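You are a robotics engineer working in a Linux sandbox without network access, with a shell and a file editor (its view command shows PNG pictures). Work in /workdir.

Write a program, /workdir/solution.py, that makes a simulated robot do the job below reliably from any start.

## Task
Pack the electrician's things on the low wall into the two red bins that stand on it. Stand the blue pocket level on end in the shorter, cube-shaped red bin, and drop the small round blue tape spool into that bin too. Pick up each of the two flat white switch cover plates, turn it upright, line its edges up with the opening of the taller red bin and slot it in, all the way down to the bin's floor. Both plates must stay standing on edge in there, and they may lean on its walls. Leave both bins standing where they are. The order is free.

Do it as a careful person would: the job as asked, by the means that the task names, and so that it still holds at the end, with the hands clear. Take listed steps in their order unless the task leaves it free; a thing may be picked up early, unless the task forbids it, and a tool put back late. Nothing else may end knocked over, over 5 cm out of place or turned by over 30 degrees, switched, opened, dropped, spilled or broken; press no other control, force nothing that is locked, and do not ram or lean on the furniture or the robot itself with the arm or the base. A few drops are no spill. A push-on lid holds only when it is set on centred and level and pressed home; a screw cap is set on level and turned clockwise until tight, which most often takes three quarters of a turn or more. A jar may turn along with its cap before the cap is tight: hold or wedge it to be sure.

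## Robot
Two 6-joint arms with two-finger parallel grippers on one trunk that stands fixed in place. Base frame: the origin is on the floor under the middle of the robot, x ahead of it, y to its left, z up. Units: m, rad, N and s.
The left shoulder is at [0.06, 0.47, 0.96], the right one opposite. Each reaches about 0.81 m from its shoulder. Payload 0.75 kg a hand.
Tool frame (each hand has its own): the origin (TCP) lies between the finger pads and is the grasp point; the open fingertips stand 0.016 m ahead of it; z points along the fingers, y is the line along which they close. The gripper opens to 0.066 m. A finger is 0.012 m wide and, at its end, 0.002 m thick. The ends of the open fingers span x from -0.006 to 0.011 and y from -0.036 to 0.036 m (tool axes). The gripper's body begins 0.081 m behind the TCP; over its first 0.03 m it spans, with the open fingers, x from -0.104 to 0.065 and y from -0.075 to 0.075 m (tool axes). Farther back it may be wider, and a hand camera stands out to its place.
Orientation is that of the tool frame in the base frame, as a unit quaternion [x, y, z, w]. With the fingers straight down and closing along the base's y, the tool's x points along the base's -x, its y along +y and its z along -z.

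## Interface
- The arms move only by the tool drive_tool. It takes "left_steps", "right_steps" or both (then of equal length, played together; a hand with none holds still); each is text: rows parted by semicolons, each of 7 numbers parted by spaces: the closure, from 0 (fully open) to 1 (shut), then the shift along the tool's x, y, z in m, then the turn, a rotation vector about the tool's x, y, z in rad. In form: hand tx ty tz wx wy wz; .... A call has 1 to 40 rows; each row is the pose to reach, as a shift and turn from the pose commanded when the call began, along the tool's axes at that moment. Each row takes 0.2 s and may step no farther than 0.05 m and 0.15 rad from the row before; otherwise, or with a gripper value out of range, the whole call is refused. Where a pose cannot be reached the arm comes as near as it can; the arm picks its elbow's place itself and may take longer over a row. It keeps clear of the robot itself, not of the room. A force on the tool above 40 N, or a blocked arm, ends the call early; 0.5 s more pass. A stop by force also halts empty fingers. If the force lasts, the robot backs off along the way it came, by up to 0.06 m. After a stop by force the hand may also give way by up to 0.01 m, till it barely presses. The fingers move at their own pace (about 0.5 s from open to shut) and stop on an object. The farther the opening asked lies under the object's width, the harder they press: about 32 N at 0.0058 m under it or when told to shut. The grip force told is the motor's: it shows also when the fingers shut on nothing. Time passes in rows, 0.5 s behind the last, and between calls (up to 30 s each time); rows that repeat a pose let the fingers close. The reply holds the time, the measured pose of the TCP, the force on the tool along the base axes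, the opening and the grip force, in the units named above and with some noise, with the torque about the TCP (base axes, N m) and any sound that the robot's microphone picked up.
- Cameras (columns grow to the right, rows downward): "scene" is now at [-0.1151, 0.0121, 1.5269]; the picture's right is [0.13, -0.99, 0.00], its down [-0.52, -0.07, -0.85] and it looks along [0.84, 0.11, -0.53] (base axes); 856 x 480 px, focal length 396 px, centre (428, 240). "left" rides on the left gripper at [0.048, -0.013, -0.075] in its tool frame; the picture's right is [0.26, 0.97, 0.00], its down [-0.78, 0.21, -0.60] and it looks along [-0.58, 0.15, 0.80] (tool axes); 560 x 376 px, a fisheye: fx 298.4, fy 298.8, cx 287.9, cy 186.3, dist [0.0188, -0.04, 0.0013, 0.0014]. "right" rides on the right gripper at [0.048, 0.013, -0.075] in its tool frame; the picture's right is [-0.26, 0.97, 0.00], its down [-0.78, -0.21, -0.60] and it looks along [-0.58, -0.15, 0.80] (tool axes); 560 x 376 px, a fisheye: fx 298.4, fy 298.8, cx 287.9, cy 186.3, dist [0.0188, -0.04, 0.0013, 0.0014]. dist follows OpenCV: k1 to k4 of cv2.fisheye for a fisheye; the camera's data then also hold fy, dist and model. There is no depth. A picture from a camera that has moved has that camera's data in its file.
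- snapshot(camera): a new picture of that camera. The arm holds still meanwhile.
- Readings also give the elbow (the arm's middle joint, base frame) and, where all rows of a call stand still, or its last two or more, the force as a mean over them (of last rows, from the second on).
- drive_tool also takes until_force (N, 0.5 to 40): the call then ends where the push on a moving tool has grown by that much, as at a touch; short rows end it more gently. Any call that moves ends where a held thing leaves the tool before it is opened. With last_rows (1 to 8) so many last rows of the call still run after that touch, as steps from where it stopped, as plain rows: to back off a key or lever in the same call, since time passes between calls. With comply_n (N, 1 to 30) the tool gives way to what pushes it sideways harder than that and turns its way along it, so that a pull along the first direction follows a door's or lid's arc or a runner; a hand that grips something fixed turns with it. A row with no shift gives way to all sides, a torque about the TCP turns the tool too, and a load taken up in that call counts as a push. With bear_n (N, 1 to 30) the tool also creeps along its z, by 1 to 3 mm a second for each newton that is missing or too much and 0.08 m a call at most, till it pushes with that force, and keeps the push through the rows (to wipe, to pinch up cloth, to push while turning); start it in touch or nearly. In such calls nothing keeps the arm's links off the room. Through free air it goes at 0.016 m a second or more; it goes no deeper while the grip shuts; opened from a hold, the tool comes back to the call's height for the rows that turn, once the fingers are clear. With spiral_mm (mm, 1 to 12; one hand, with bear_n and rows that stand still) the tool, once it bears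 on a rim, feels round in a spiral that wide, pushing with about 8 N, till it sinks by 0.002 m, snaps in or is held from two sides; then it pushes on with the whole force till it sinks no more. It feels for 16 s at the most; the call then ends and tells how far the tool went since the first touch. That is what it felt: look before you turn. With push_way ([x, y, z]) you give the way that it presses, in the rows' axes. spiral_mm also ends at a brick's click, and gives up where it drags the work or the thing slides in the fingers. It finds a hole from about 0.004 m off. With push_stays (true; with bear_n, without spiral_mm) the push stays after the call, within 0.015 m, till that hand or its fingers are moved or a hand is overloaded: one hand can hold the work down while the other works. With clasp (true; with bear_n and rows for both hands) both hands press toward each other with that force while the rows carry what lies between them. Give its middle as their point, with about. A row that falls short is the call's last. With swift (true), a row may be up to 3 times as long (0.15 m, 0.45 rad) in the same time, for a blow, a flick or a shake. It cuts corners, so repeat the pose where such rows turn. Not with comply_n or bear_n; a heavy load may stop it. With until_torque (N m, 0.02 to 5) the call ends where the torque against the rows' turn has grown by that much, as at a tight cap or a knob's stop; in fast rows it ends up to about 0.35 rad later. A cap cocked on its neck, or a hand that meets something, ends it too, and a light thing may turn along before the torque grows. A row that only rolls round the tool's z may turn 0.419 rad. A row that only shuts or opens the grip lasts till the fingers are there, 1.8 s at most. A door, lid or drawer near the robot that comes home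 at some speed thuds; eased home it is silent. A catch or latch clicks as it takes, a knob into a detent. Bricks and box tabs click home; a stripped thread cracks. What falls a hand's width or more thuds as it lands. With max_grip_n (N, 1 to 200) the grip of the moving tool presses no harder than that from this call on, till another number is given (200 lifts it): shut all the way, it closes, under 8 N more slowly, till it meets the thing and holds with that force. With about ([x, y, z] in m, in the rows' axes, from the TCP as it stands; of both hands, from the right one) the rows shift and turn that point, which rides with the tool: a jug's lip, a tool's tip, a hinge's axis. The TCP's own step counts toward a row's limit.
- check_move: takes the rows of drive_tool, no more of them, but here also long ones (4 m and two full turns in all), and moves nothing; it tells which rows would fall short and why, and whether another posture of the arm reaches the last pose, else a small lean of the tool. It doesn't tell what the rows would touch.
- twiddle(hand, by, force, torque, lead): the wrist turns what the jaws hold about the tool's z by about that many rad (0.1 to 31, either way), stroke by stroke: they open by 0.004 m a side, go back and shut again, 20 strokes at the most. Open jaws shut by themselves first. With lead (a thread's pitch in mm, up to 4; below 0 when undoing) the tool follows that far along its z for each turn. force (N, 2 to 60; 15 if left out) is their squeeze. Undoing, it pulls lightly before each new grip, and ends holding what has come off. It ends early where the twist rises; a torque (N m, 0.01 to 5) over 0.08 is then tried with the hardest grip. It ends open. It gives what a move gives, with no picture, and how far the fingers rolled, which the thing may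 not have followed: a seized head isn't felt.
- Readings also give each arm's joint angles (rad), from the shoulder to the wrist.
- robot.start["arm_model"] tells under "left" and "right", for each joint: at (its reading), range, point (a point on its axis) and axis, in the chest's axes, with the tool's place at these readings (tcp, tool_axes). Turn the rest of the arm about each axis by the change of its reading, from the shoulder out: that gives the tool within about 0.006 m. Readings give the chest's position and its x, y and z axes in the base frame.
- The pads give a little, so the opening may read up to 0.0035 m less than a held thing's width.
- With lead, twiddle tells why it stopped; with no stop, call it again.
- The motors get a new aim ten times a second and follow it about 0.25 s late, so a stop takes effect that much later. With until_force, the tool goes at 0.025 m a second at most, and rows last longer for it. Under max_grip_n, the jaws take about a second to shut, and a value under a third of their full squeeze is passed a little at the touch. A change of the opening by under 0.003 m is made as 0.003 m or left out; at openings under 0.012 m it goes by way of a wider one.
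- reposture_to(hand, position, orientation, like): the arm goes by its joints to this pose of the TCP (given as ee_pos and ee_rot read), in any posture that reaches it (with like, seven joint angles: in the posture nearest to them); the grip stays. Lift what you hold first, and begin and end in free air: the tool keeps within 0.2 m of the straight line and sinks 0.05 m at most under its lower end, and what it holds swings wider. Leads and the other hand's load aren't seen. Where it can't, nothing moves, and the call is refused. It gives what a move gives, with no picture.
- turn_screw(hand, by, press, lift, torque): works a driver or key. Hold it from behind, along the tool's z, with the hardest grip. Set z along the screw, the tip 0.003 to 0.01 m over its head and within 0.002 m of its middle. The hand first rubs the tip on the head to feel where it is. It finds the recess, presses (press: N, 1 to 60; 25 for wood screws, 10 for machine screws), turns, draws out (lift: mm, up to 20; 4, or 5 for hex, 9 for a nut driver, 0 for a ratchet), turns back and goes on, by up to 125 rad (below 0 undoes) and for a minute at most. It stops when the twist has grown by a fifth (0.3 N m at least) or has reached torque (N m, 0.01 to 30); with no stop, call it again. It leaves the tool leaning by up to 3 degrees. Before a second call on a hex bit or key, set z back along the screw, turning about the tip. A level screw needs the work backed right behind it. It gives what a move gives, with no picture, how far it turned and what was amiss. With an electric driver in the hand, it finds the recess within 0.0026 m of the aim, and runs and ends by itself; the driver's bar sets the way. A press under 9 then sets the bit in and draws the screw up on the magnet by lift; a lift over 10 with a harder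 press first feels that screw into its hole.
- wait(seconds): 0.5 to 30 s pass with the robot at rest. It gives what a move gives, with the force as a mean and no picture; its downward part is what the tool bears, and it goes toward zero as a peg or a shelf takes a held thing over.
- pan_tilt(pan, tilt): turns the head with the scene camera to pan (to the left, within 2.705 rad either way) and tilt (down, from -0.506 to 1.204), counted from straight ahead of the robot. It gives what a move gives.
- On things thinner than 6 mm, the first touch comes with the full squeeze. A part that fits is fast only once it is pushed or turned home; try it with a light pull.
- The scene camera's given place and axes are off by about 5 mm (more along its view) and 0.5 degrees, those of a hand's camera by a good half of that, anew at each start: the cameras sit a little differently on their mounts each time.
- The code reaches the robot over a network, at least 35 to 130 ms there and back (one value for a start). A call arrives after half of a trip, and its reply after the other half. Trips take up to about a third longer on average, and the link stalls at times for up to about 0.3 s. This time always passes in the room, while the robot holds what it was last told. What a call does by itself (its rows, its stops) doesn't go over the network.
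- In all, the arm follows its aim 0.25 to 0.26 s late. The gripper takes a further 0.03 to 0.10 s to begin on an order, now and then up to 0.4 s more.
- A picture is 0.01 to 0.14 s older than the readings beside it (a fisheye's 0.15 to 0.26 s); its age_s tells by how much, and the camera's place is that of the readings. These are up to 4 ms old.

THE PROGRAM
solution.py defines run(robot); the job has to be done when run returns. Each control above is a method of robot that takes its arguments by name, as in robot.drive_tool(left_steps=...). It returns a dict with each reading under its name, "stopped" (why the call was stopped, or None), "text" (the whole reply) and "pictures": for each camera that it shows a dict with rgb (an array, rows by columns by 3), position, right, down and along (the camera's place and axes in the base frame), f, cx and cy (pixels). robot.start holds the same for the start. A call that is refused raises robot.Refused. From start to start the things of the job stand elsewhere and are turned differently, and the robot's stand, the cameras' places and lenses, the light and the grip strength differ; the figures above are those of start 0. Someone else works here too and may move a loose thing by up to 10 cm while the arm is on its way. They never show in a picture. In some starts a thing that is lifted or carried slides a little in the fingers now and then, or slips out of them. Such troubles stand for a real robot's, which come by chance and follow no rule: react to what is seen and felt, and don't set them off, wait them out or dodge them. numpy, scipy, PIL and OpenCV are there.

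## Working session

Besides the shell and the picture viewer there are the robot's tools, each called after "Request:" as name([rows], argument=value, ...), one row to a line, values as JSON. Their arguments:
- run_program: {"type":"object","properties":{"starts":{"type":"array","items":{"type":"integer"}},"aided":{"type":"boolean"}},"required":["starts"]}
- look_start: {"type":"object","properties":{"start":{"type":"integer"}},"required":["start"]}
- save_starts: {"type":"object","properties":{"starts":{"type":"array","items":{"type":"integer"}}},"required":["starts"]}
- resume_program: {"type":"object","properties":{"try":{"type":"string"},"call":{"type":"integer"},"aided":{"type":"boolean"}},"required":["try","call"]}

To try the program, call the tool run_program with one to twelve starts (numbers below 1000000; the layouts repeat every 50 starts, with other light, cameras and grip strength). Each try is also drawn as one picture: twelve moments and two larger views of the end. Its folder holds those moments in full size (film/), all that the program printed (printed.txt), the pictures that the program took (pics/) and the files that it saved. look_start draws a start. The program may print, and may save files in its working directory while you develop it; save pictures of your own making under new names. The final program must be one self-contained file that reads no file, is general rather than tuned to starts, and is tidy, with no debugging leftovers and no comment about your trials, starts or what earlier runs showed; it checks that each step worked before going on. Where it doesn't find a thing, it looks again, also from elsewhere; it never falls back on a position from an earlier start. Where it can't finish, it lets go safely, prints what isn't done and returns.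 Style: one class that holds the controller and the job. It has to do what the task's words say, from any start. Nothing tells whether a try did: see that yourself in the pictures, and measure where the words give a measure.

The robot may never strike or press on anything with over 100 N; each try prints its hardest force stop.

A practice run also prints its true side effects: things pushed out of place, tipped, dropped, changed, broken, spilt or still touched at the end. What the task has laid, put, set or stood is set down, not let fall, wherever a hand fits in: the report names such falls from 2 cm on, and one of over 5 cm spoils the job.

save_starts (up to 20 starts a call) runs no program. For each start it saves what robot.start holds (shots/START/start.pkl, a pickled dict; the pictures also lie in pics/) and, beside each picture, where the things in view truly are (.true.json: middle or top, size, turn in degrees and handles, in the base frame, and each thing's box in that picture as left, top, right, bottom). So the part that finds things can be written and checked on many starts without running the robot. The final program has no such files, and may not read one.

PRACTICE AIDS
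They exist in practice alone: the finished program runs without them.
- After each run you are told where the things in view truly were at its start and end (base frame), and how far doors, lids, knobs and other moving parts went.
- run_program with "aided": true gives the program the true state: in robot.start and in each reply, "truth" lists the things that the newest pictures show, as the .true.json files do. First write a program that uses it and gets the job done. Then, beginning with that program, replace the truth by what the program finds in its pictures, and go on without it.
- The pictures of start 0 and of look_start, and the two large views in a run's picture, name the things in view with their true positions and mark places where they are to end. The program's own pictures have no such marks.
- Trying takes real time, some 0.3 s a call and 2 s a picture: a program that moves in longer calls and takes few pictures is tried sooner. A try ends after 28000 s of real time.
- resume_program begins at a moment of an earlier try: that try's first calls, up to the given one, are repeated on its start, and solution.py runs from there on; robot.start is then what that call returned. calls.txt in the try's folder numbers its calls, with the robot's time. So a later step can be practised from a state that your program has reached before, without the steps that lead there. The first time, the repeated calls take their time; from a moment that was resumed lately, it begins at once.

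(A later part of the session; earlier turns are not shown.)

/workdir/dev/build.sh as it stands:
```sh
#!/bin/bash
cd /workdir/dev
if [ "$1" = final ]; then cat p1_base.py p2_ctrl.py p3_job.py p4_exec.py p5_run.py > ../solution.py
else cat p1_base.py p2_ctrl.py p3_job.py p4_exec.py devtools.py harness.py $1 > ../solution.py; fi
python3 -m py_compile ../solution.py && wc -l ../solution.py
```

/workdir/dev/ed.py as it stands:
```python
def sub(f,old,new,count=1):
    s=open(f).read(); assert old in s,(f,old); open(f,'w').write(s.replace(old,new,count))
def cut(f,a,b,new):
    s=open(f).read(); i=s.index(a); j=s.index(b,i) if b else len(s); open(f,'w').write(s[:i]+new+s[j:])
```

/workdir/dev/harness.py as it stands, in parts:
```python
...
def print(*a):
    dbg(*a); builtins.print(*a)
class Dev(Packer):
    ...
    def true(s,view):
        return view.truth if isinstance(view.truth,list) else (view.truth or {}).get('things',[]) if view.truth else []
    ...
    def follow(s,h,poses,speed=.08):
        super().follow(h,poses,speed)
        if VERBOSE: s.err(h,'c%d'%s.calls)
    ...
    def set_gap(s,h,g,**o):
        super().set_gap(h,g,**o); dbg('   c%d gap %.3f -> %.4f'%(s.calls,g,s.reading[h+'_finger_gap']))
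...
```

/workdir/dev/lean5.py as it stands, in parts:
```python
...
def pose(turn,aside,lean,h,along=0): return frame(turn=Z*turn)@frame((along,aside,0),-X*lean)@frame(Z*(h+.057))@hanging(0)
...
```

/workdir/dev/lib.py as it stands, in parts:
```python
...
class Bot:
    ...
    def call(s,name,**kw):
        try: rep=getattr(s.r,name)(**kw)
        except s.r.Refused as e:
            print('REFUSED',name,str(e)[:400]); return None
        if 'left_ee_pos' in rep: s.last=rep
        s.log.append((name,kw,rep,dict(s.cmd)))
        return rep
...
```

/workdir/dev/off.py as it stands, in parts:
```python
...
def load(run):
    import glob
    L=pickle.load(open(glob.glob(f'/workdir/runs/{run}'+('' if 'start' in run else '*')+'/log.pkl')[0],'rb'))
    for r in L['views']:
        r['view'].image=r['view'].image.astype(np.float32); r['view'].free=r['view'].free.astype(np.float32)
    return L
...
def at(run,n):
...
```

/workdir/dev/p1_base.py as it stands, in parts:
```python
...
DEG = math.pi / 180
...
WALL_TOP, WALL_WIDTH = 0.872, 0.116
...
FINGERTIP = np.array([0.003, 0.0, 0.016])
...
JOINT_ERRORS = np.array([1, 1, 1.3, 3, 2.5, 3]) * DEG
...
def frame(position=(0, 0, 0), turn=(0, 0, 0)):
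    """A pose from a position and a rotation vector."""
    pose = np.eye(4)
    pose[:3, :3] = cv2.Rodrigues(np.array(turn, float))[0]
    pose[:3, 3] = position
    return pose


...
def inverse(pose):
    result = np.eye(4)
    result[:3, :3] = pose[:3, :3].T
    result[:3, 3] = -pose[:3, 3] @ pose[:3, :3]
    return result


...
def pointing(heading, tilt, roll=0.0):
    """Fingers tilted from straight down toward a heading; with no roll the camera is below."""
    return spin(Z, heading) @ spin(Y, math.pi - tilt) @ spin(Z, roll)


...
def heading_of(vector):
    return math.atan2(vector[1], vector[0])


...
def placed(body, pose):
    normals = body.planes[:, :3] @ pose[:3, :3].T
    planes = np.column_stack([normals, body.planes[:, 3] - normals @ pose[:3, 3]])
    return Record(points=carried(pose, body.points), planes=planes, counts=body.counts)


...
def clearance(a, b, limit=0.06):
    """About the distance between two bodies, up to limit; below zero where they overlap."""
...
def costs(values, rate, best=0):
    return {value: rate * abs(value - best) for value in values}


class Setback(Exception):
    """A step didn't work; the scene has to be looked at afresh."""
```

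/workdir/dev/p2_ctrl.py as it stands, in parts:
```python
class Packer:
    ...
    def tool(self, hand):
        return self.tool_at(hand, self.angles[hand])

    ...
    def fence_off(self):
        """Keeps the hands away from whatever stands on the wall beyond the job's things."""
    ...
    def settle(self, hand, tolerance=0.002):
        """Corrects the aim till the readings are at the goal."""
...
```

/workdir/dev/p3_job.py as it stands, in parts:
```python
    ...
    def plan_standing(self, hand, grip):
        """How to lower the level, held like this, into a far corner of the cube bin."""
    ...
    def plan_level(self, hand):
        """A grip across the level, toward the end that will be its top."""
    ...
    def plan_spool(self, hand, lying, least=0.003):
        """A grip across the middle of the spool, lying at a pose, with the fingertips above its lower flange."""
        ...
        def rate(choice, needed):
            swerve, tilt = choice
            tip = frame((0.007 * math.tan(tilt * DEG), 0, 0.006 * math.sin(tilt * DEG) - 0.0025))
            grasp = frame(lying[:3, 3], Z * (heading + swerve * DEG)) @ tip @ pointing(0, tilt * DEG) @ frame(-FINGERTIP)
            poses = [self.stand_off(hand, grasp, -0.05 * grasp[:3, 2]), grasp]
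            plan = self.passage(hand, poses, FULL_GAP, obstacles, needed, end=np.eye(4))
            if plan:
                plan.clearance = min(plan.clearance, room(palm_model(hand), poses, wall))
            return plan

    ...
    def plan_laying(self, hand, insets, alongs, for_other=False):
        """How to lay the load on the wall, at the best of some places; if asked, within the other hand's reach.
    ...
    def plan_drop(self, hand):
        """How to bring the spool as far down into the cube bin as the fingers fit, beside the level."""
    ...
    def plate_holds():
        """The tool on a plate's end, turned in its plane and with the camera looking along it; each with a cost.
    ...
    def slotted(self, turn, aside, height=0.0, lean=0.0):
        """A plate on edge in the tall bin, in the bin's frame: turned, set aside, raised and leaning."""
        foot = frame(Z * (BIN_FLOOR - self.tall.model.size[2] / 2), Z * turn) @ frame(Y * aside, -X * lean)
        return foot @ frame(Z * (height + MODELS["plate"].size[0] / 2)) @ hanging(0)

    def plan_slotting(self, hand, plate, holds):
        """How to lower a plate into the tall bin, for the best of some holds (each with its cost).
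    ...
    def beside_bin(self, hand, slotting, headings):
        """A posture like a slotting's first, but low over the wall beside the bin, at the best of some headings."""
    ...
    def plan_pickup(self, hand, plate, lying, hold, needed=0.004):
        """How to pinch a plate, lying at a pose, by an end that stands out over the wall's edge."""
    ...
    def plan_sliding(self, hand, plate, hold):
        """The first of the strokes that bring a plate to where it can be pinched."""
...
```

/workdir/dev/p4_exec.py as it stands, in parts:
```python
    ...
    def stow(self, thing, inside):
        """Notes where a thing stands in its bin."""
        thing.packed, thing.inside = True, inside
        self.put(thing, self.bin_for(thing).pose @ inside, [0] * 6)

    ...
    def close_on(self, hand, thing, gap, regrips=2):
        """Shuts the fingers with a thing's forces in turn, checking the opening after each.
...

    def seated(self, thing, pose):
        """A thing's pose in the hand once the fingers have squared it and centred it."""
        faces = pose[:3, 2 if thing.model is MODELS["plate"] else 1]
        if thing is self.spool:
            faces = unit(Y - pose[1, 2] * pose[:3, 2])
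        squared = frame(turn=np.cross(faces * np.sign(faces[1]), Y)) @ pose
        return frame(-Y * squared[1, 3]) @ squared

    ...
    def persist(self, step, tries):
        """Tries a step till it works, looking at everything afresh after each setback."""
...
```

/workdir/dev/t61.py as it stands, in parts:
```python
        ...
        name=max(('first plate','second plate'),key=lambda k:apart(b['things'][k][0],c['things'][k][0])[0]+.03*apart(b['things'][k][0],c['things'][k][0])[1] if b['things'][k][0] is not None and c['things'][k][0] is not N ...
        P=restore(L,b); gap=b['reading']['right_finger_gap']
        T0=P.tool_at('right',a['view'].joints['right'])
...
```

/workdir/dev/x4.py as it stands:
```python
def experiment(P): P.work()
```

```bash
cd /workdir/dev; cat > t78.py <<'E'
import json,glob,numpy as np
for s in range(30):
    d={}
    for f in glob.glob(f'/workdir/shots/{s}/pics/*.true.json'):
        t=json.load(open(f)); t=t if isinstance(t,list) else t.get('things',[])
        for k in t:
            if 'centre' in k and ('plate' in k['name'] or 'tall' in k['name']): d[(k['name'][:4],round(k['centre'][1],2))]=(k['centre'],k.get('yaw'))
    print(s,' | '.join('%s %.3f %.3f %.0f'%(n[0],c[0],c[1],y) for n,(c,y) in sorted(d.items())),end='\n' if s%2 else '   ||   ')
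E
python3 t78.py; cat > t79.py <<'E'
from off import *
import time
L=load('041_start37'); P,v=at(L,5); seed=int(sys.argv[1]); rng=np.random.default_rng(seed); U=rng.uniform
W=P.wall.pose=frame((0.512,0,WALL_TOP))
def put(t,x,y,yaw): t.pose=frame((x,y,WALL_TOP+t.model.size[2]/2),Z*yaw*DEG); t.holder=None; t.packed=False
def desc(*ts): return ' '.join('%s(%.3f,%.3f,%.0f)'%(t.name[:4],*t.pose[:2,3],heading_of(t.pose[:3,0])/DEG) for t in ts)
n=0; t0=time.time()
while n<int(sys.argv[2]):
    P.state[18:30]=rng.normal(0,1,12)*np.r_[JOINT_ERRORS,JOINT_ERRORS]*.7; P.clutter=[]; P.holds=P.plate_holds()
    off=rng.choice([0,-.05])
    put(P.cube,U(.553,.58),U(.34,.46),U(0,90)); put(P.level,U(.529,.592),U(.13,.39),90+U(-55,55)); put(P.spool,U(.535,.6),U(-.095,.145),0)
    put(P.tall,U(.55,.59),U(-.25,.03),U(0,180)); put(P.plates[0],.56,-.447+off,-90); put(P.plates[1],U(.55,.59),U(-.33,-.2)+off,U(0,180))
    ts=[P.cube,P.level,P.spool,P.tall,P.plates[1],P.plates[0]]; bs=[placed(t.model.body,t.pose) for t in ts]
    if any(a.pose[1,3]<b.pose[1,3] for a,b in zip(ts,ts[1:])) or any(clearance(a,b)<.015 for a,b in zip(bs,bs[1:])): continue
    n+=1; P.span=(0,0); P.fence_off(); bad=[]
    pl=P.plan_level('left')
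    if not pl or pl.clearance<.005: bad.append('LEVEL %s '%(pl and round(pl.clearance,4))+desc(P.level,P.cube,P.spool))
    if pl:
        grip=inverse(pl.poses[-1])@P.level.pose@pl.end; st=P.plan_standing('left',grip)
        P.stow(P.level,st.path[-1]); h='left'; sp=P.plan_spool(h,P.spool.pose)
        if not sp: h='right'; sp=P.plan_spool(h,P.spool.pose)
        if not sp or sp.clearance<.005: bad.append('SPOOL %s %s '%(h,sp and round(sp.clearance,4))+desc(P.spool,P.tall))
        if sp:
            d=desc(P.spool,P.tall); P.spool.lay_at=P.spool.pose; P.spool.pose=inverse(sp.poses[-1])@P.spool.pose; P.spool.holder=h
            if h=='right':
                P.reading={**P.reading,'right_finger_gap':.041}
                la=P.plan_laying(h,costs((0.04, 0.055), 0.05, 0.055), costs(np.arange(-0.04, 0.13, 0.02), 0.01, 0.06),for_other=True)
                if not la: bad.append('LAY '+d)
            elif not P.plan_drop(h): bad.append('DROP '+desc(P.cube))
    P.spool.pose=P.spool.holder=None
    for p in P.plates[::-1]:
        sl=P.plan_slotting('right',p,P.holds)
        if not sl: bad.append('SLOT '+p.name+desc(P.tall)); break
        if sl.clearance<.002: bad.append('slot %.4f '%sl.clearance+p.name+desc(P.tall))
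        if not P.plan_pickup('right',p,p.pose,sl.hold) and not P.plan_sliding('right',p,sl.hold): bad.append('SLIDE hold %.0f '%(heading_of(sl.hold[:3,2])/DEG)+desc(p,P.tall))
        try: P.beside_bin('right',sl,costs(range(-60, 106, 15), 0.00002, 15))
        except Setback: bad.append('BESIDE '+desc(P.tall))
        P.stow(p,P.slotted(*sl.stand))
    for b in bad: print(seed,n,b,flush=True)
print('done',n,time.time()-t0)
E
export OMP_NUM_THREADS=1 OPENBLAS_NUM_THREADS=1; (timeout 560 python3 t79.py 1 100 > /tmp/mc1.txt 2>&1 &) ; timeout 560 python3 t79.py 2 100 > /tmp/mc2.txt 2>&1; sleep 10; cat /tmp/mc1.txt /tmp/mc2.txt | sort -k3 | cut -c1-150
```

```text
0 swit 0.560 -0.447 -90 | swit 0.565 -0.328 14 | tall 0.572 -0.140 105   ||   1 swit 0.560 -0.447 -90 | swit 0.557 -0.317 -178 | tall 0.573 -0.187 114
2 swit 0.560 -0.447 -90 | swit 0.550 -0.330 -90 | tall 0.561 -0.180 -25   ||   3 swit 0.560 -0.416 -144 | swit 0.591 -0.273 -80 | tall 0.556 -0.091 22
4 swit 0.560 -0.497 -90 | swit 0.550 -0.380 -90 | tall 0.570 -0.250 -90   ||   5 swit 0.560 -0.447 -90 | swit 0.576 -0.325 169 | tall 0.571 -0.123 -64
6 swit 0.560 -0.447 -90 | swit 0.562 -0.302 -1   ||   7 swit 0.560 -0.447 -90 | swit 0.550 -0.330 -90 | tall 0.552 -0.171 -82
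8 swit 0.560 -0.397 -90 | swit 0.568 -0.215 48 | tall 0.561 -0.069 -19   ||   9 swit 0.568 -0.424 -19 | swit 0.559 -0.284 -126 | tall 0.572 -0.144 -19
10 swit 0.560 -0.447 -90 | swit 0.559 -0.317 148 | tall 0.579 -0.154 -94   ||   11 swit 0.560 -0.447 -90 | swit 0.550 -0.330 -90 | tall 0.580 -0.070 -102
12 swit 0.560 -0.447 -90 | swit 0.550 -0.330 -90 | tall 0.569 -0.069 -57   ||   13 swit 0.560 -0.447 -90 | swit 0.550 -0.330 -90 | tall 0.575 -0.171 158
14 swit 0.560 -0.447 -90 | swit 0.563 -0.204 -134 | tall 0.569 -0.055 121   ||   15 swit 0.560 -0.447 -90 | swit 0.557 -0.323 -2 | tall 0.589 -0.130 -90
16 swit 0.560 -0.447 -90 | swit 0.557 -0.326 -179 | tall 0.569 -0.126 19   ||   17 swit 0.560 -0.447 -90 | swit 0.557 -0.310 179 | tall 0.586 -0.189 179
18 swit 0.560 -0.447 -90 | swit 0.569 -0.315 -172 | tall 0.559 -0.105 168   ||   19 swit 0.560 -0.447 -90 | swit 0.550 -0.330 -90 | tall 0.559 -0.169 156
20 swit 0.560 -0.447 -90 | swit 0.545 -0.298 90 | tall 0.563 -0.102 -78   ||   21 swit 0.560 -0.447 -90 | swit 0.550 -0.330 -90 | tall 0.563 -0.175 -137
22 swit 0.560 -0.447 -90 | swit 0.555 -0.291 -100 | tall 0.566 -0.138 109   ||   23 swit 0.560 -0.447 -90 | swit 0.550 -0.330 -90 | tall 0.554 -0.196 78
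24 swit 0.560 -0.447 -90 | swit 0.558 -0.317 157 | tall 0.562 -0.181 -149   ||   25 swit 0.560 -0.447 -90 | swit 0.550 -0.330 -90 | tall 0.573 -0.192 -145
26 swit 0.560 -0.447 -90 | swit 0.574 -0.280 95 | tall 0.577 -0.085 152   ||   27 swit 0.560 -0.347 -90 | swit 0.550 -0.230 -90 | tall 0.579 -0.007 -128
28 swit 0.571 -0.344 172 | swit 0.578 -0.133 -156 | tall 0.586 0.027 -80   ||   29 swit 0.560 -0.397 -90 | swit 0.550 -0.280 -90 | tall 0.564 -0.014 134
1 85 SPOOL right None spoo(0.580,-0.093,0) tall(0.584,-0.176,175)
2 29 SPOOL right None spoo(0.600,-0.051,0) tall(0.569,-0.128,148)
2 33 slot 0.0015 second platetall(0.572,-0.093,130)
1 72 slot 0.0015 second platetall(0.572,-0.109,104)
2 6 slot 0.0016 first platetall(0.550,-0.005,152)
1 68 slot 0.0016 first platetall(0.555,-0.000,124)
2 34 slot 0.0016 first platetall(0.555,-0.007,161)
2 88 slot 0.0016 first platetall(0.560,-0.013,139)
1 15 slot 0.0016 first platetall(0.560,0.002,151)
1 88 slot 0.0016 first platetall(0.570,-0.030,153)
2 60 slot 0.0016 first platetall(0.577,-0.046,103)
2 6 slot 0.0016 second platetall(0.550,-0.005,152)
2 88 slot 0.0016 second platetall(0.560,-0.013,139)
1 15 slot 0.0016 second platetall(0.560,0.002,151)
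2 44 slot 0.0016 second platetall(0.568,-0.087,150)
2 52 slot 0.0016 second platetall(0.583,-0.129,135)
1 25 slot 0.0016 second platetall(0.586,-0.123,148)
1 48 slot 0.0016 second platetall(0.588,-0.126,140)
2 41 slot 0.0016 second platetall(0.590,-0.145,143)
2 33 slot 0.0017 first platetall(0.572,-0.093,130)
1 68 slot 0.0017 second platetall(0.555,-0.000,124)
1 88 slot 0.0017 second platetall(0.570,-0.030,153)
1 13 slot 0.0017 second platetall(0.571,-0.017,156)
2 60 slot 0.0017 second platetall(0.577,-0.046,103)
2 87 slot 0.0018 first platetall(0.565,-0.021,118)
2 34 slot 0.0018 second platetall(0.555,-0.007,161)
1 17 slot 0.0019 first platetall(0.587,-0.086,96)
1 33 slot 0.0019 first platetall(0.588,-0.031,103)
```

```bash
cd /workdir/dev; pgrep -af t79.py; wc -l /tmp/mc1.txt /tmp/mc2.txt; tail -qn1 /tmp/mc1.txt /tmp/mc2.txt; grep -hvE " slot " /tmp/mc1.txt /tmp/mc2.txt; awk 'length>120{print FILENAME": "FNR" "length}' p1_base.py p2_ctrl.py p3_job.py p4_exec.py; tail -3 ../solution.py; diff bak/p4_exec_c9.py p4_exec.py | head -90
```

```text
  13 /tmp/mc1.txt
  15 /tmp/mc2.txt
  28 total
1 88 slot 0.0016 first platetall(0.570,-0.030,153)
2 88 slot 0.0016 first platetall(0.560,-0.013,139)
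1 85 SPOOL right None spoo(0.580,-0.093,0) tall(0.584,-0.176,175)
2 29 SPOOL right None spoo(0.600,-0.051,0) tall(0.569,-0.128,148)
p3_job.py: 118 121
    for thing in (P.level,P.spool):
        P.persist(partial(P.pack,thing),5); P.persist(P.empty_hands,3)
    P.persist(P.clear_hands,3)
132c132
<         """Looks into a bin from above; gives the picture with a grid of rays through the opening."""
---
>         """Looks into a bin from above; gives the picture, a grid of rays through the opening and what they meet."""
139,140c139,142
<         return Record(view=view, eye=camera[:3, 3], rays=unit(spots - camera[:3, 3]),
<                       free=sampled(view.free, pixels) > 0.99, rgb=sampled(cv2.blur(view.image, (2, 2)), pixels))
---
>         free, rgb = sampled(view.free, pixels) > 0.99, sampled(cv2.blur(view.image, (2, 2)), pixels)
>         red, green, blue = cv2.split(cv2.blur(rgb, (3, 3)))
>         return Record(view=view, eye=camera[:3, 3], rays=unit(spots - camera[:3, 3]), free=free, rgb=rgb,
>                       not_red=(free & ((green > 0.55 * (red + 5)) | (blue > red))).ravel())
206,211c208
<         for force in thing.model.squeezes:
<             with suppress(Setback):  # A slide from the spool's flange onto its core stops the call.
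<                 self.set_gap(hand, 0, max_grip_n=force)
<         if not thing.model.grips[0] < self.reading[f"{hand}_finger_gap"] < thing.model.grips[1]:
<             self.set_gap(hand, plan.gap)
<             raise Setback(f"the fingers didn't close on the {thing.name}")
---
>         self.close_on(hand, thing, plan.gap)
218a216,234
>     def close_on(self, hand, thing, gap, regrips=2):
>         """Shuts the fingers with a thing's forces in turn, checking the opening after each.
> 
>         Fingers that have caught the spool's lower flange, where it would pop out, try again higher up.
>         """
>         narrowest, widest = thing.model.grips
>         for force in thing.model.squeezes:
>             with suppress(Setback):  # A slide from the spool's flange onto its core stops the call.
>                 self.set_gap(hand, 0, max_grip_n=force)
>             opening = self.reading[f"{hand}_finger_gap"]
>             if narrowest < opening < widest:
>                 continue
>             self.set_gap(hand, gap)
>             if thing is not self.spool or opening < widest or not regrips:
>                 raise Setback(f"the fingers didn't close on the {thing.name}")
>             self.follow(hand, [frame(Z * 0.0025) @ self.tool(hand)], 0.04)
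>             self.settle(hand, 0.0015)
>             return self.close_on(hand, thing, gap, regrips - 1)
> 
364,366c380,382
<             beside = np.isinf(first_hit(placed(self.level.model.body, self.level.pose), inside.eye, inside.rays, 0.004))
<             inside.free &= beside.reshape(inside.free.shape)
<         if np.mean(inside.free & (tinge("blue", cv2.blur(inside.rgb, (3, 3))) > 0)) < 0.012:
---
>             level = placed(self.level.model.body, self.level.pose)
>             inside.not_red &= np.isinf(first_hit(level, inside.eye, inside.rays, 0.004))
>         if inside.not_red.mean() < 0.012:
498,499c514
<         rgb = cv2.blur(inside.rgb, (3, 3))
<         if score < 0.11 or np.mean(inside.free & (rgb[..., 1] > 0.55 * (rgb[..., 0] + 5))) < 0.02:
---
>         if score < 0.11 or inside.not_red.mean() < 0.02:
544a560,561
>         if thing is self.spool and thing.touched and thing.pose is None:
>             thing.packed = True  # It may have fallen into its bin, which is looked into next.
580c597
<                 print(f"The {thing.name} is in its bin, but has come to lean by over 30 degrees.")
---
>                 print(f"The {thing.name} is in its bin, but seems to lean by over 30 degrees.")
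```

```bash
cd /workdir/dev; python3 - <<'E'
from ed import *
sub('p3_job.py','''            tip = frame((0.007 * math.tan(tilt * DEG), 0, 0.006 * math.sin(tilt * DEG) - 0.0025))
            grasp = frame(lying[:3, 3], Z * (heading + swerve * DEG)) @ tip @ pointing(0, tilt * DEG) @ frame(-FINGERTIP)''','''            tip = frame((0.007 * math.tan(tilt * DEG), 0, 0.006 * math.sin(tilt * DEG) - 0.0025))
            hold = tip @ pointing(0, tilt * DEG) @ frame(-FINGERTIP)
            grasp = frame(lying[:3, 3], Z * (heading + swerve * DEG)) @ hold''')
cut('p4_exec.py','    def close_on(','    def seated(','''    def close_on(self, hand, thing, gap):
        """Shuts the fingers with a thing's forces in turn, checking the opening after each.

        Fingers that have caught the spool's lower flange, where it would pop out, try again higher up.
        """
        narrowest, widest = thing.model.grips
        for _ in range(3):
            for force in thing.model.squeezes:
                with suppress(Setback):  # A slide from the spool's flange onto its core stops the call.
                    self.set_gap(hand, 0, max_grip_n=force)
                opening = self.reading[f"{hand}_finger_gap"]
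                if not narrowest < opening < widest:
                    break
            else:
                return
            self.set_gap(hand, gap)
            if thing is not self.spool or opening < widest:
                break
            self.follow(hand, [frame(Z * 0.0025) @ self.tool(hand)], 0.04)
            self.settle(hand, 0.0015)
        raise Setback(f"the fingers didn't close on the {thing.name}")

''')
E
cat > x7.py <<'E'
def experiment(P):
    plain=P.plan_spool
    def low(*a):
        p=plain(*a)
        if p: p.poses[-1]=frame(-Z*0.0045)@p.poses[-1]
        return p
    P.plan_spool=low
    P.persist(P.prepare,3)
    P.persist(partial(P.pack,P.spool),3)
E
./build.sh x7.py
```

```text
2172 ../solution.py
```

Request:
run_program(starts=[137,67,66], aided=true)

```text
start 137: the program ran to its end; ended at 68 s after 56 calls; force stops 0; side effects: none; picture: runs/042_start137/film.png
truly, at the start (base frame, m): pocket level middle [0.569, 0.186, 0.883], turned 74.0 degrees; thread tape spool middle [0.595, -0.03, 0.878], turned -50.0 degrees; switch cover plate middle [0.565, -0.363, 0.875], turned 29.0 degrees; switch cover plate middle [0.56, -0.497, 0.875], turned -90.0 degrees; tall parts bin middle [0.562, -0.132, 0.939], turned -9.0 degrees
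truly, at the end (base frame, m): pocket level middle [0.569, 0.186, 0.883], turned 74.0 degrees; parts bin top [0.576, 0.383, 0.876], turned 106.0 degrees; thread tape spool middle [0.569, 0.385, 0.882], turned -44.0 degrees; switch cover plate middle [0.565, -0.363, 0.875], turned 29.0 degrees; tall parts bin top [0.562, -0.132, 0.876], turned -9.0 degrees; switch cover plate middle [0.56, -0.497, 0.875], turned -90.0 degrees; parts bin middle [0.576, 0.383, 0.919], turned 106.0 degrees; key bunch middle [0.57, 0.507, 0.879], turned -90.0 degrees; shed door key middle [0.531, 0.569, 0.873], turned to -0.0 degrees (shut -22.0, open 22.0); front door key middle [0.609, 0.569, 0.873], turned to 0.0 degrees (shut -22.0, open 22.0); scribe strip middle [0.665, 0.56, 0.876], turned -86.0 degrees; side door key middle [0.57, 0.589, 0.873], turned to 0.0 degrees (shut -22.0, open 22.0); bottle cap middle [0.575, -0.741, 1.162], turned -90.0 degrees; steel water bottle middle [0.575, -0.741, 0.997], turned -90.0 degrees; sealed wire nut pack middle [0.564, -0.626, 0.906], turned -100.0 degrees; white rag middle [0.615, 0.76, 0.882], its own corners [[0.492, 0.813, 0.81], [0.582, 0.622, 0.883], [0.775, 0.703, 0.875], [0.645, 0.902, 0.877]], 67% lying open
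truly, parts that move: shed door key turns from -22 (shut) to 22 (open) degrees: -0 at the start, -0 to -0 on the way, -0 at the end; side door key turns from -22 (shut) to 22 (open) degrees: 0 at the start, 0 to 0 on the way, 0 at the end; front door key turns from -22 (shut) to 22 (open) degrees: 0 at the start, 0 to 0 on the way, 0 at the end
calls 56 pictures 12 real 66 s sim 67.7

start 67: the program ran to its end; ended at 73 s after 60 calls; force stops 0; side effects: none; picture: runs/042_start67/film.png
truly, at the start (base frame, m): pocket level middle [0.576, 0.192, 0.883], turned -130.0 degrees; thread tape spool middle [0.546, -0.07, 0.878], turned -155.0 degrees; switch cover plate middle [0.557, -0.31, 0.875], turned 179.0 degrees; switch cover plate middle [0.56, -0.447, 0.875], turned -90.0 degrees; tall parts bin middle [0.586, -0.189, 0.939], turned 179.0 degrees
truly, at the end (base frame, m): pocket level middle [0.576, 0.192, 0.883], turned -130.0 degrees; parts bin top [0.57, 0.344, 0.876], turned 4.0 degrees; thread tape spool middle [0.556, 0.351, 0.882], turned -166.0 degrees; switch cover plate middle [0.557, -0.31, 0.875], turned 179.0 degrees; tall parts bin top [0.586, -0.189, 0.876], turned 179.0 degrees; switch cover plate middle [0.56, -0.447, 0.875], turned -90.0 degrees; parts bin middle [0.57, 0.344, 0.919], turned 4.0 degrees; key bunch middle [0.57, 0.557, 0.879], turned -90.0 degrees; shed door key middle [0.531, 0.619, 0.873], turned to -0.0 degrees (shut -22.0, open 22.0); front door key middle [0.609, 0.619, 0.873], turned to 0.0 degrees (shut -22.0, open 22.0); scribe strip middle [0.665, 0.61, 0.876], turned -86.0 degrees; bottle cap middle [0.575, -0.691, 1.162], turned -90.0 degrees; side door key middle [0.57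, 0.639, 0.873], turned to 0.0 degrees (shut -22.0, open 22.0); steel water bottle middle [0.575, -0.691, 0.997], turned -90.0 degrees; sealed wire nut pack middle [0.564, -0.576, 0.906], turned -100.0 degrees
truly, parts that move: shed door key turns from -22 (shut) to 22 (open) degrees: -0 at the start, -0 to -0 on the way, -0 at the end; side door key turns from -22 (shut) to 22 (open) degrees: 0 at the start, 0 to 0 on the way, 0 at the end; front door key turns from -22 (shut) to 22 (open) degrees: 0 at the start, 0 to 0 on the way, 0 at the end
calls 60 pictures 12 real 67 s sim 72.8

start 66: the program ran to its end; ended at 67 s after 56 calls; force stops 0; side effects: none; picture: runs/042_start66/film.png
truly, at the start (base frame, m): pocket level middle [0.562, 0.23, 0.883], turned -130.0 degrees; thread tape spool middle [0.594, -0.019, 0.878], turned -150.0 degrees; switch cover plate middle [0.557, -0.326, 0.875], turned -179.0 degrees; switch cover plate middle [0.56, -0.447, 0.875], turned -90.0 degrees; tall parts bin middle [0.569, -0.126, 0.939], turned 19.0 degrees
truly, at the end (base frame, m): pocket level middle [0.562, 0.23, 0.883], turned -130.0 degrees; parts bin top [0.566, 0.395, 0.876], turned -177.0 degrees; thread tape spool middle [0.558, 0.402, 0.882], turned -140.0 degrees; switch cover plate middle [0.557, -0.326, 0.875], turned -179.0 degrees; tall parts bin top [0.569, -0.126, 0.876], turned 19.0 degrees; switch cover plate middle [0.56, -0.447, 0.875], turned -90.0 degrees; parts bin middle [0.566, 0.395, 0.919], turned -177.0 degrees; key bunch middle [0.57, 0.557, 0.879], turned -90.0 degrees; shed door key middle [0.531, 0.619, 0.873], turned to -0.0 degrees (shut -22.0, open 22.0); front door key middle [0.609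, 0.619, 0.873], turned to 0.0 degrees (shut -22.0, open 22.0); scribe strip middle [0.665, 0.61, 0.876], turned -86.0 degrees; side door key middle [0.57, 0.639, 0.873], turned to 0.0 degrees (shut -22.0, open 22.0); bottle cap middle [0.575, -0.691, 1.162], turned -90.0 degrees; steel water bottle middle [0.575, -0.691, 0.997], turned -90.0 degrees; sealed wire nut pack middle [0.564, -0.576, 0.906], turned -100.0 degrees
truly, parts that move: shed door key turns from -22 (shut) to 22 (open) degrees: -0 at the start, -0 to -0 on the way, -0 at the end; side door key turns from -22 (shut) to 22 (open) degrees: 0 at the start, 0 to 0 on the way, 0 at the end; front door key turns from -22 (shut) to 22 (open) degrees: 0 at the start, 0 to 0 on the way, 0 at the end
calls 56 pictures 12 real 63 s sim 66.5
```

```bash
cd /workdir/runs; for d in $(ls -d 042_start*); do echo "== $d"; grep -E "gap 0.0(00|66)|STOP|Setback|SPOOL|SOUND" $d/debug.txt | tr -s ' ' | tr '\n' ';' | cut -c1-700; echo; done
```

```text
== 042_start137
 c12 gap 0.066 -> 0.0660; STOP 31 stopped in row 3 (left hand): the held thing left the tool; the commanded pose is now the measured one; c32 gap 0.000 -> 0.0374; c51 gap 0.066 -> 0.0660; SPOOL blue 0.118;

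== 042_start66
 c12 gap 0.066 -> 0.0659; c29 gap 0.000 -> 0.0506; c30 gap 0.066 -> 0.0659; c33 gap 0.000 -> 0.0406; c34 gap 0.000 -> 0.0403; c53 gap 0.066 -> 0.0659; SPOOL blue 0.118;

== 042_start67
 c12 gap 0.066 -> 0.0659; c30 gap 0.000 -> 0.0493; c31 gap 0.066 -> 0.0659; c34 gap 0.000 -> 0.0406; c35 gap 0.000 -> 0.0403; c54 gap 0.066 -> 0.0659; SPOOL blue 0.117;
```

```bash
cd /workdir/dev; ./build.sh x4.py
```

```text
2164 ../solution.py
```

Request:
run_program(starts=[80,81,82,83,84,85,86,87,88,89], aided=true)

```text
start 80: the program ran to its end; ended at 338 s after 283 calls; force stops 0; side effects: none; picture: runs/043_start80/film.png
truly, at the start (base frame, m): pocket level middle [0.557, 0.18, 0.883], turned 100.0 degrees; thread tape spool middle [0.553, -0.05, 0.878], turned -22.0 degrees; switch cover plate middle [0.556, -0.365, 0.875], turned -178.0 degrees; switch cover plate middle [0.56, -0.497, 0.875], turned -90.0 degrees; tall parts bin middle [0.561, -0.223, 0.939], turned -85.0 degrees
truly, at the end (base frame, m): pocket level middle [0.594, 0.365, 0.961], turned 29.0 degrees; parts bin top [0.564, 0.355, 0.876], turned 148.0 degrees; thread tape spool middle [0.543, 0.352, 0.882], turned 52.0 degrees; switch cover plate middle [0.559, -0.229, 0.933], turned 156.0 degrees; tall parts bin top [0.562, -0.224, 0.876], turned -85.0 degrees; switch cover plate middle [0.586, -0.221, 0.932], turned 4.0 degrees; bottle cap middle [0.575, -0.74, 1.162], turned -90.0 degrees; shed door key middle [0.531, 0.569, 0.873], turned to -0.0 degrees (shut -22.0, open 22.0); steel water bottle middle [0.575, -0.74, 0.997], turned -90.0 degrees; sealed wire nut pack middle [0.564, -0.626, 0.906], turned -100.0 degrees; key bunch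 middle [0.57, 0.507, 0.879], turned -90.0 degrees; side door key middle [0.57, 0.589, 0.873], turned to 0.0 degrees (shut -22.0, open 22.0); parts bin middle [0.564, 0.355, 0.919], turned 148.0 degrees
truly, parts that move: shed door key turns from -22 (shut) to 22 (open) degrees: -0 at the start, -0 to -0 on the way, -0 at the end; side door key turns from -22 (shut) to 22 (open) degrees: 0 at the start, 0 to 0 on the way, 0 at the end; front door key turns from -22 (shut) to 22 (open) degrees: 0 at the start, 0 to 0 on the way, 0 at the end
calls 283 pictures 61 real 342 s sim 338.1

start 81: the program ran to its end; ended at 408 s after 350 calls; force stops 0; side effects: none; picture: runs/043_start81/film.png
truly, at the start (base frame, m): pocket level middle [0.547, 0.246, 0.883], turned 92.0 degrees; thread tape spool middle [0.588, 0.085, 0.878], turned -59.0 degrees; switch cover plate middle [0.559, -0.266, 0.875], turned -75.0 degrees; switch cover plate middle [0.549, -0.415, 0.875], turned 94.0 degrees; bottle cap middle [0.575, -0.69, 1.162], turned -90.0 degrees; sealed wire nut pack middle [0.564, -0.576, 0.906], turned -100.0 degrees; steel water bottle middle [0.575, -0.69, 0.997], turned -90.0 degrees; tall parts bin middle [0.56, -0.081, 0.939], turned -167.0 degrees; parts bin middle [0.569, 0.447, 0.919], turned 96.0 degrees
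truly, at the end (base frame, m): pocket level middle [0.596, 0.431, 0.961], turned -33.0 degrees; parts bin top [0.569, 0.447, 0.876], turned 97.0 degrees; thread tape spool middle [0.555, 0.458, 0.882], turned -56.0 degrees; switch cover plate middle [0.562, -0.083, 0.933], turned -73.0 degrees; tall parts bin top [0.56, -0.081, 0.876], turned -167.0 degrees; switch cover plate middle [0.558, -0.07, 0.933], turned -79.0 degrees; bottle cap middle [0.575, -0.69, 1.162], turned -90.0 degrees; steel water bottle middle [0.575, -0.69, 0.997], turned -90.0 degrees; sealed wire nut pack middle [0.564, -0.576, 0.906], turned -100.0 degrees; shed door key middle [0.531, 0.619, 0.873], turned to -0.0 degrees (shut -22.0, open 22.0); parts bin middle [0.569, 0.447, 0.919], turned 97.0 degrees; key bunch middle [0.57, 0.557, 0.879], turned -90.0 degrees; side door key middle [0.57, 0.639, 0.873], turned to 0.0 degrees (shut -22.0, open 22.0)
truly, parts that move: shed door key turns from -22 (shut) to 22 (open) degrees: -0 at the start, -0 to -0 on the way, -0 at the end; side door key turns from -22 (shut) to 22 (open) degrees: 0 at the start, 0 to 0 on the way, 0 at the end; front door key turns from -22 (shut) to 22 (open) degrees: 0 at the start, 0 to 0 on the way, 0 at the end
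Setback: the second plate isn't where it was
calls 350 pictures 77 real 413 s sim 407.9

start 82: the program ran to its end; ended at 366 s after 314 calls; force stops 0; side effects: none; picture: runs/043_start82/film.png
truly, at the start (base frame, m): pocket level middle [0.569, 0.194, 0.883], turned -72.0 degrees; thread tape spool middle [0.554, 0.005, 0.878], turned -1.0 degrees; switch cover plate middle [0.564, -0.319, 0.875], turned 24.0 degrees; switch cover plate middle [0.56, -0.447, 0.875], turned -90.0 degrees; tall parts bin middle [0.569, -0.151, 0.939], turned -171.0 degrees
truly, at the end (base frame, m): pocket level middle [0.599, 0.363, 0.961], turned 134.0 degrees; parts bin top [0.577, 0.385, 0.876], turned 85.0 degrees; thread tape spool middle [0.564, 0.393, 0.882], turned -17.0 degrees; switch cover plate middle [0.566, -0.155, 0.933], turned -21.0 degrees; tall parts bin top [0.567, -0.151, 0.876], turned -170.0 degrees; switch cover plate middle [0.566, -0.141, 0.933], turned 99.0 degrees; bottle cap middle [0.575, -0.69, 1.162], turned -90.0 degrees; steel water bottle middle [0.575, -0.69, 0.997], turned -90.0 degrees; sealed wire nut pack middle [0.564, -0.576, 0.906], turned -100.0 degrees; shed door key middle [0.531, 0.619, 0.873], turned to -0.0 degrees (shut -22.0, open 22.0); key bunch middle [0.57, 0.557, 0.879], turned -90.0 degrees; side door key middle [0.57, 0.639, 0.873], turned to 0.0 degrees (shut -22.0, open 22.0); parts bin middle [0.577, 0.385, 0.919], turned 85.0 degrees
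truly, parts that move: shed door key turns from -22 (shut) to 22 (open) degrees: -0 at the start, -0 to -0 on the way, -0 at the end; side door key turns from -22 (shut) to 22 (open) degrees: 0 at the start, 0 to 0 on the way, 0 at the end; front door key turns from -22 (shut) to 22 (open) degrees: 0 at the start, 0 to 0 on the way, 0 at the end
calls 314 pictures 63 real 341 s sim 365.8

start 83: the program ran to its end; ended at 372 s after 302 calls; force stops 0; side effects: none; picture: runs/043_start83/film.png
truly, at the start (base frame, m): pocket level middle [0.577, 0.207, 0.883], turned 102.0 degrees; thread tape spool middle [0.548, 0.032, 0.878], turned 159.0 degrees; switch cover plate middle [0.561, -0.27, 0.875], turned 168.0 degrees; switch cover plate middle [0.56, -0.447, 0.875], turned -90.0 degrees; tall parts bin middle [0.567, -0.103, 0.939], turned -124.0 degrees; shed door key middle [0.531, 0.619, 0.873], turned to -0.0 degrees (shut -22.0, open 22.0); side door key middle [0.57, 0.639, 0.873], turned to 0.0 degrees (shut -22.0, open 22.0); key bunch middle [0.57, 0.557, 0.879], turned -90.0 degrees
truly, at the end (base frame, m): pocket level middle [0.587, 0.388, 0.961], turned 66.0 degrees; parts bin top [0.564, 0.408, 0.876], turned 7.0 degrees; thread tape spool middle [0.547, 0.421, 0.882], turned 159.0 degrees; switch cover plate middle [0.552, -0.089, 0.931], turned 146.0 degrees; tall parts bin top [0.566, -0.102, 0.876], turned -124.0 degrees; bottle cap middle [0.575, -0.691, 1.162], turned -90.0 degrees; steel water bottle middle [0.575, -0.691, 0.997], turned -90.0 degrees; sealed wire nut pack middle [0.564, -0.576, 0.906], turned -100.0 degrees; shed door key middle [0.531, 0.619, 0.873], turned to -0.0 degrees (shut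 -22.0, open 22.0); parts bin middle [0.564, 0.408, 0.919], turned 7.0 degrees; key bunch middle [0.57, 0.557, 0.879], turned -90.0 degrees; side door key middle [0.57, 0.639, 0.873], turned to 0.0 degrees (shut -22.0, open 22.0)
truly, parts that move: shed door key turns from -22 (shut) to 22 (open) degrees: -0 at the start, -0 to -0 on the way, -0 at the end; side door key turns from -22 (shut) to 22 (open) degrees: 0 at the start, 0 to 0 on the way, 0 at the end; front door key turns from -22 (shut) to 22 (open) degrees: 0 at the start, 0 to 0 on the way, 0 at the end
Setback: the spool isn't where it was
calls 302 pictures 64 real 350 s sim 371.5

start 84: the program ran to its end; ended at 616 s after 522 calls; force stops 2, the hardest at 40 N; side effects: red bin1 was pushed out of place; red bin1 was dropped, not set down; picture: runs/043_start84/film.png
truly, at the start (base frame, m): pocket level middle [0.564, 0.254, 0.883], turned 52.0 degrees; thread tape spool middle [0.542, 0.084, 0.878], turned 28.0 degrees; switch cover plate middle [0.565, -0.236, 0.875], turned 138.0 degrees; switch cover plate middle [0.56, -0.397, 0.875], turned -90.0 degrees; tall parts bin middle [0.573, -0.093, 0.939], turned -110.0 degrees; parts bin middle [0.558, 0.432, 0.919], turned 18.0 degrees
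truly, at the end (base frame, m): pocket level middle [0.608, 0.295, 0.883], turned 51.0 degrees; parts bin top [0.383, 0.179, 0.004], turned -116.0 degrees; thread tape spool middle [0.54, 0.085, 0.878], turned 27.0 degrees; switch cover plate middle [0.573, -0.094, 0.933], turned -37.0 degrees; switch cover plate middle [0.563, -0.088, 0.933], turned 163.0 degrees; bottle cap middle [0.575, -0.64, 1.162], turned -90.0 degrees; steel water bottle middle [0.575, -0.64, 0.997], turned -90.0 degrees; sealed wire nut pack middle [0.564, -0.526, 0.906], turned -100.0 degrees; shed door key middle [0.531, 0.669, 0.873], turned to -0.0 degrees (shut -22.0, open 22.0); key bunch middle [0.57, 0.607, 0.879], turned -90.0 degrees; side door key middle [0.57, 0.689, 0.873], turned to 0.0 degrees (shut -22.0, open 22.0)
truly, parts that move: shed door key turns from -22 (shut) to 22 (open) degrees: -0 at the start, -0 to -0 on the way, -0 at the end; side door key turns from -22 (shut) to 22 (open) degrees: 0 at the start, 0 to 0 on the way, 0 at the end; front door key turns from -22 (shut) to 22 (open) degrees: 0 at the start, 0 to 0 on the way, 0 at the end
Setback: the level has met something on its way down
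Setback: the left hand finds no way to reach the cube bin
Setback: the left hand finds no way to reach the cube bin
Setback: the left hand finds no way to reach the cube bin
Setback: the left hand finds no way to reach the cube bin
Setback: the right arm was stopped: stopped (right hand): the force on the tool passed its limit at 40 N (the readings are from after the stop); the commanded pose is now the measured one
Setback: the first plate isn't where it was
Setback: the level has met something on its way down
Setback: the left hand finds no way to reach the cube bin
Setback: the left hand finds no way to reach the cube bin
Setback: the left hand finds no way to reach the cube bin
Setback: the left hand finds no way to reach the cube bin
Setback: the cube bin isn't where it was
Setback: the cube bin isn't found
Setback: the cube bin isn't found
Setback: the cube bin isn't found
Setback: the cube bin isn't found
Not done: the level isn't packed.
Not done: the spool isn't packed.
calls 522 pictures 112 real 594 s sim 616.2

start 85: the program ran to its end; ended at 439 s after 341 calls; force stops 0; side effects: none; picture: runs/043_start85/film.png
truly, at the start (base frame, m): pocket level middle [0.558, 0.274, 0.883], turned -58.0 degrees; thread tape spool middle [0.567, 0.032, 0.878], turned -42.0 degrees; switch cover plate middle [0.55, -0.33, 0.875], turned -90.0 degrees; switch cover plate middle [0.56, -0.447, 0.875], turned -90.0 degrees; tall parts bin middle [0.559, -0.163, 0.939], turned -65.0 degrees
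truly, at the end (base frame, m): pocket level middle [0.59, 0.399, 0.961], turned -58.0 degrees; parts bin top [0.572, 0.426, 0.876], turned -12.0 degrees; thread tape spool middle [0.561, 0.445, 0.882], turned -66.0 degrees; switch cover plate middle [0.562, -0.163, 0.933], turned 39.0 degrees; tall parts bin top [0.557, -0.16, 0.876], turned -67.0 degrees; bottle cap middle [0.575, -0.69, 1.162], turned -90.0 degrees; steel water bottle middle [0.575, -0.69, 0.997], turned -90.0 degrees; sealed wire nut pack middle [0.564, -0.576, 0.906], turned -100.0 degrees; shed door key middle [0.531, 0.619, 0.873], turned to -0.0 degrees (shut -22.0, open 22.0); parts bin middle [0.572, 0.426, 0.919], turned -12.0 degrees; key bunch middle [0.57, 0.557, 0.879], turned -90.0 degrees; side door key middle [0.57, 0.639, 0.873], turned to 0.0 degrees (shut -22.0, open 22.0)
truly, parts that move: shed door key turns from -22 (shut) to 22 (open) degrees: -0 at the start, -0 to -0 on the way, -0 at the end; side door key turns from -22 (shut) to 22 (open) degrees: 0 at the start, 0 to 0 on the way, 0 at the end; front door key turns from -22 (shut) to 22 (open) degrees: 0 at the start, 0 to 0 on the way, 0 at the end
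calls 341 pictures 80 real 410 s sim 439.2

start 86: the program ran to its end; ended at 343 s after 293 calls; force stops 0; side effects: none; picture: runs/043_start86/film.png
truly, at the start (base frame, m): pocket level middle [0.566, 0.264, 0.883], turned -79.0 degrees; thread tape spool middle [0.577, 0.116, 0.878], turned -98.0 degrees; switch cover plate middle [0.574, -0.32, 0.875], turned -166.0 degrees; switch cover plate middle [0.56, -0.447, 0.875], turned -90.0 degrees; tall parts bin middle [0.577, -0.103, 0.939], turned 26.0 degrees; parts bin middle [0.583, 0.425, 0.919], turned 176.0 degrees
truly, at the end (base frame, m): pocket level middle [0.609, 0.4, 0.961], turned 142.0 degrees; parts bin top [0.583, 0.425, 0.876], turned 176.0 degrees; thread tape spool middle [0.574, 0.436, 0.882], turned -113.0 degrees; switch cover plate middle [0.577, -0.103, 0.933], turned -67.0 degrees; tall parts bin top [0.578, -0.103, 0.876], turned 26.0 degrees; switch cover plate middle [0.585, -0.114, 0.933], turned 113.0 degrees; bottle cap middle [0.575, -0.691, 1.162], turned -90.0 degrees; steel water bottle middle [0.575, -0.691, 0.997], turned -90.0 degrees; sealed wire nut pack middle [0.564, -0.576, 0.906], turned -100.0 degrees; shed door key middle [0.531, 0.619, 0.873], turned to -0.0 degrees (shut -22.0, open 22.0); key bunch middle [0.57, 0.557, 0.879], turned -90.0 degrees; parts bin middle [0.583, 0.425, 0.919], turned 176.0 degrees; side door key middle [0.57, 0.639, 0.873], turned to 0.0 degrees (shut -22.0, open 22.0)
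truly, parts that move: shed door key turns from -22 (shut) to 22 (open) degrees: -0 at the start, -0 to -0 on the way, -0 at the end; side door key turns from -22 (shut) to 22 (open) degrees: 0 at the start, 0 to 0 on the way, 0 at the end; front door key turns from -22 (shut) to 22 (open) degrees: 0 at the start, 0 to 0 on the way, 0 at the end
calls 293 pictures 65 real 319 s sim 342.5

start 87: the program ran to its end; ended at 396 s after 321 calls; force stops 0; side effects: none; picture: runs/043_start87/film.png
truly, at the start (base frame, m): pocket level middle [0.569, 0.186, 0.883], turned 74.0 degrees; thread tape spool middle [0.595, -0.03, 0.878], turned -50.0 degrees; switch cover plate middle [0.565, -0.363, 0.875], turned 29.0 degrees; switch cover plate middle [0.56, -0.497, 0.875], turned -90.0 degrees; tall parts bin middle [0.562, -0.132, 0.939], turned -9.0 degrees
truly, at the end (base frame, m): pocket level middle [0.609, 0.369, 0.961], turned -17.0 degrees; parts bin top [0.576, 0.383, 0.876], turned 106.0 degrees; thread tape spool middle [0.561, 0.389, 0.882], turned -36.0 degrees; switch cover plate middle [0.558, -0.132, 0.933], turned -83.0 degrees; tall parts bin top [0.56, -0.131, 0.876], turned -8.0 degrees; bottle cap middle [0.575, -0.74, 1.162], turned -90.0 degrees; shed door key middle [0.531, 0.569, 0.873], turned to -0.0 degrees (shut -22.0, open 22.0); steel water bottle middle [0.575, -0.74, 0.997], turned -90.0 degrees; sealed wire nut pack middle [0.564, -0.626, 0.906], turned -100.0 degrees; key bunch middle [0.57, 0.507, 0.879], turned -90.0 degrees; side door key middle [0.57, 0.589, 0.873], turned to 0.0 degrees (shut -22.0, open 22.0); parts bin middle [0.576, 0.383, 0.919], turned 106.0 degrees
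truly, parts that move: shed door key turns from -22 (shut) to 22 (open) degrees: -0 at the start, -0 to -0 on the way, -0 at the end; side door key turns from -22 (shut) to 22 (open) degrees: 0 at the start, 0 to 0 on the way, 0 at the end; front door key turns from -22 (shut) to 22 (open) degrees: 0 at the start, 0 to 0 on the way, 0 at the end
calls 321 pictures 67 real 367 s sim 395.9

start 88: the program ran to its end; ended at 363 s after 293 calls; force stops 0; side effects: none; picture: runs/043_start88/film.png
truly, at the start (base frame, m): pocket level middle [0.571, 0.252, 0.883], turned -142.0 degrees; thread tape spool middle [0.562, 0.11, 0.878], turned 146.0 degrees; switch cover plate middle [0.566, -0.291, 0.875], turned 13.0 degrees; switch cover plate middle [0.56, -0.447, 0.875], turned -90.0 degrees; tall parts bin middle [0.568, -0.137, 0.939], turned -104.0 degrees; parts bin middle [0.569, 0.434, 0.919], turned -171.0 degrees
truly, at the end (base frame, m): pocket level middle [0.602, 0.416, 0.961], turned -30.0 degrees; parts bin top [0.569, 0.434, 0.876], turned -171.0 degrees; thread tape spool middle [0.564, 0.435, 0.882], turned 166.0 degrees; switch cover plate middle [0.568, -0.14, 0.933], turned 112.0 degrees; tall parts bin top [0.567, -0.139, 0.876], turned -103.0 degrees; switch cover plate middle [0.556, -0.138, 0.933], turned -22.0 degrees; bottle cap middle [0.575, -0.69, 1.162], turned -90.0 degrees; steel water bottle middle [0.575, -0.69, 0.997], turned -90.0 degrees; shed door key middle [0.531, 0.619, 0.873], turned to -0.0 degrees (shut -22.0, open 22.0); sealed wire nut pack middle [0.564, -0.576, 0.906], turned -100.0 degrees; parts bin middle [0.569, 0.434, 0.919], turned -171.0 degrees; key bunch middle [0.57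, 0.557, 0.879], turned -90.0 degrees; side door key middle [0.57, 0.639, 0.873], turned to 0.0 degrees (shut -22.0, open 22.0)
truly, parts that move: shed door key turns from -22 (shut) to 22 (open) degrees: -0 at the start, -0 to -0 on the way, -0 at the end; side door key turns from -22 (shut) to 22 (open) degrees: 0 at the start, 0 to 0 on the way, 0 at the end; front door key turns from -22 (shut) to 22 (open) degrees: 0 at the start, 0 to 0 on the way, 0 at the end
calls 293 pictures 62 real 348 s sim 362.9

start 89: the program ran to its end; ended at 450 s after 381 calls; force stops 0; side effects: none; picture: runs/043_start89/film.png
truly, at the start (base frame, m): pocket level middle [0.569, 0.185, 0.883], turned 41.0 degrees; thread tape spool middle [0.549, 0.017, 0.878], turned -96.0 degrees; switch cover plate middle [0.55, -0.33, 0.875], turned -90.0 degrees; switch cover plate middle [0.56, -0.447, 0.875], turned -90.0 degrees; tall parts bin middle [0.582, -0.142, 0.939], turned 98.0 degrees
truly, at the end (base frame, m): pocket level middle [0.597, 0.396, 0.961], turned 138.0 degrees; parts bin top [0.57, 0.42, 0.876], turned -90.0 degrees; thread tape spool middle [0.565, 0.429, 0.882], turned -73.0 degrees; switch cover plate middle [0.581, -0.145, 0.933], turned 51.0 degrees; tall parts bin top [0.582, -0.142, 0.876], turned 98.0 degrees; bottle cap middle [0.575, -0.691, 1.162], turned -90.0 degrees; steel water bottle middle [0.575, -0.691, 0.997], turned -90.0 degrees; shed door key middle [0.531, 0.619, 0.873], turned to -0.0 degrees (shut -22.0, open 22.0); sealed wire nut pack middle [0.569, -0.576, 0.906], turned -105.0 degrees; key bunch middle [0.57, 0.557, 0.879], turned -90.0 degrees; parts bin middle [0.57, 0.42, 0.919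], turned -90.0 degrees; side door key middle [0.57, 0.639, 0.873], turned to 0.0 degrees (shut -22.0, open 22.0)
truly, parts that move: shed door key turns from -22 (shut) to 22 (open) degrees: -0 at the start, -0 to -0 on the way, -0 at the end; side door key turns from -22 (shut) to 22 (open) degrees: 0 at the start, 0 to 0 on the way, 0 at the end; front door key turns from -22 (shut) to 22 (open) degrees: 0 at the start, 0 to 0 on the way, 0 at the end
Setback: the second plate has turned in the fingers
calls 381 pictures 88 real 447 s sim 450.0
```

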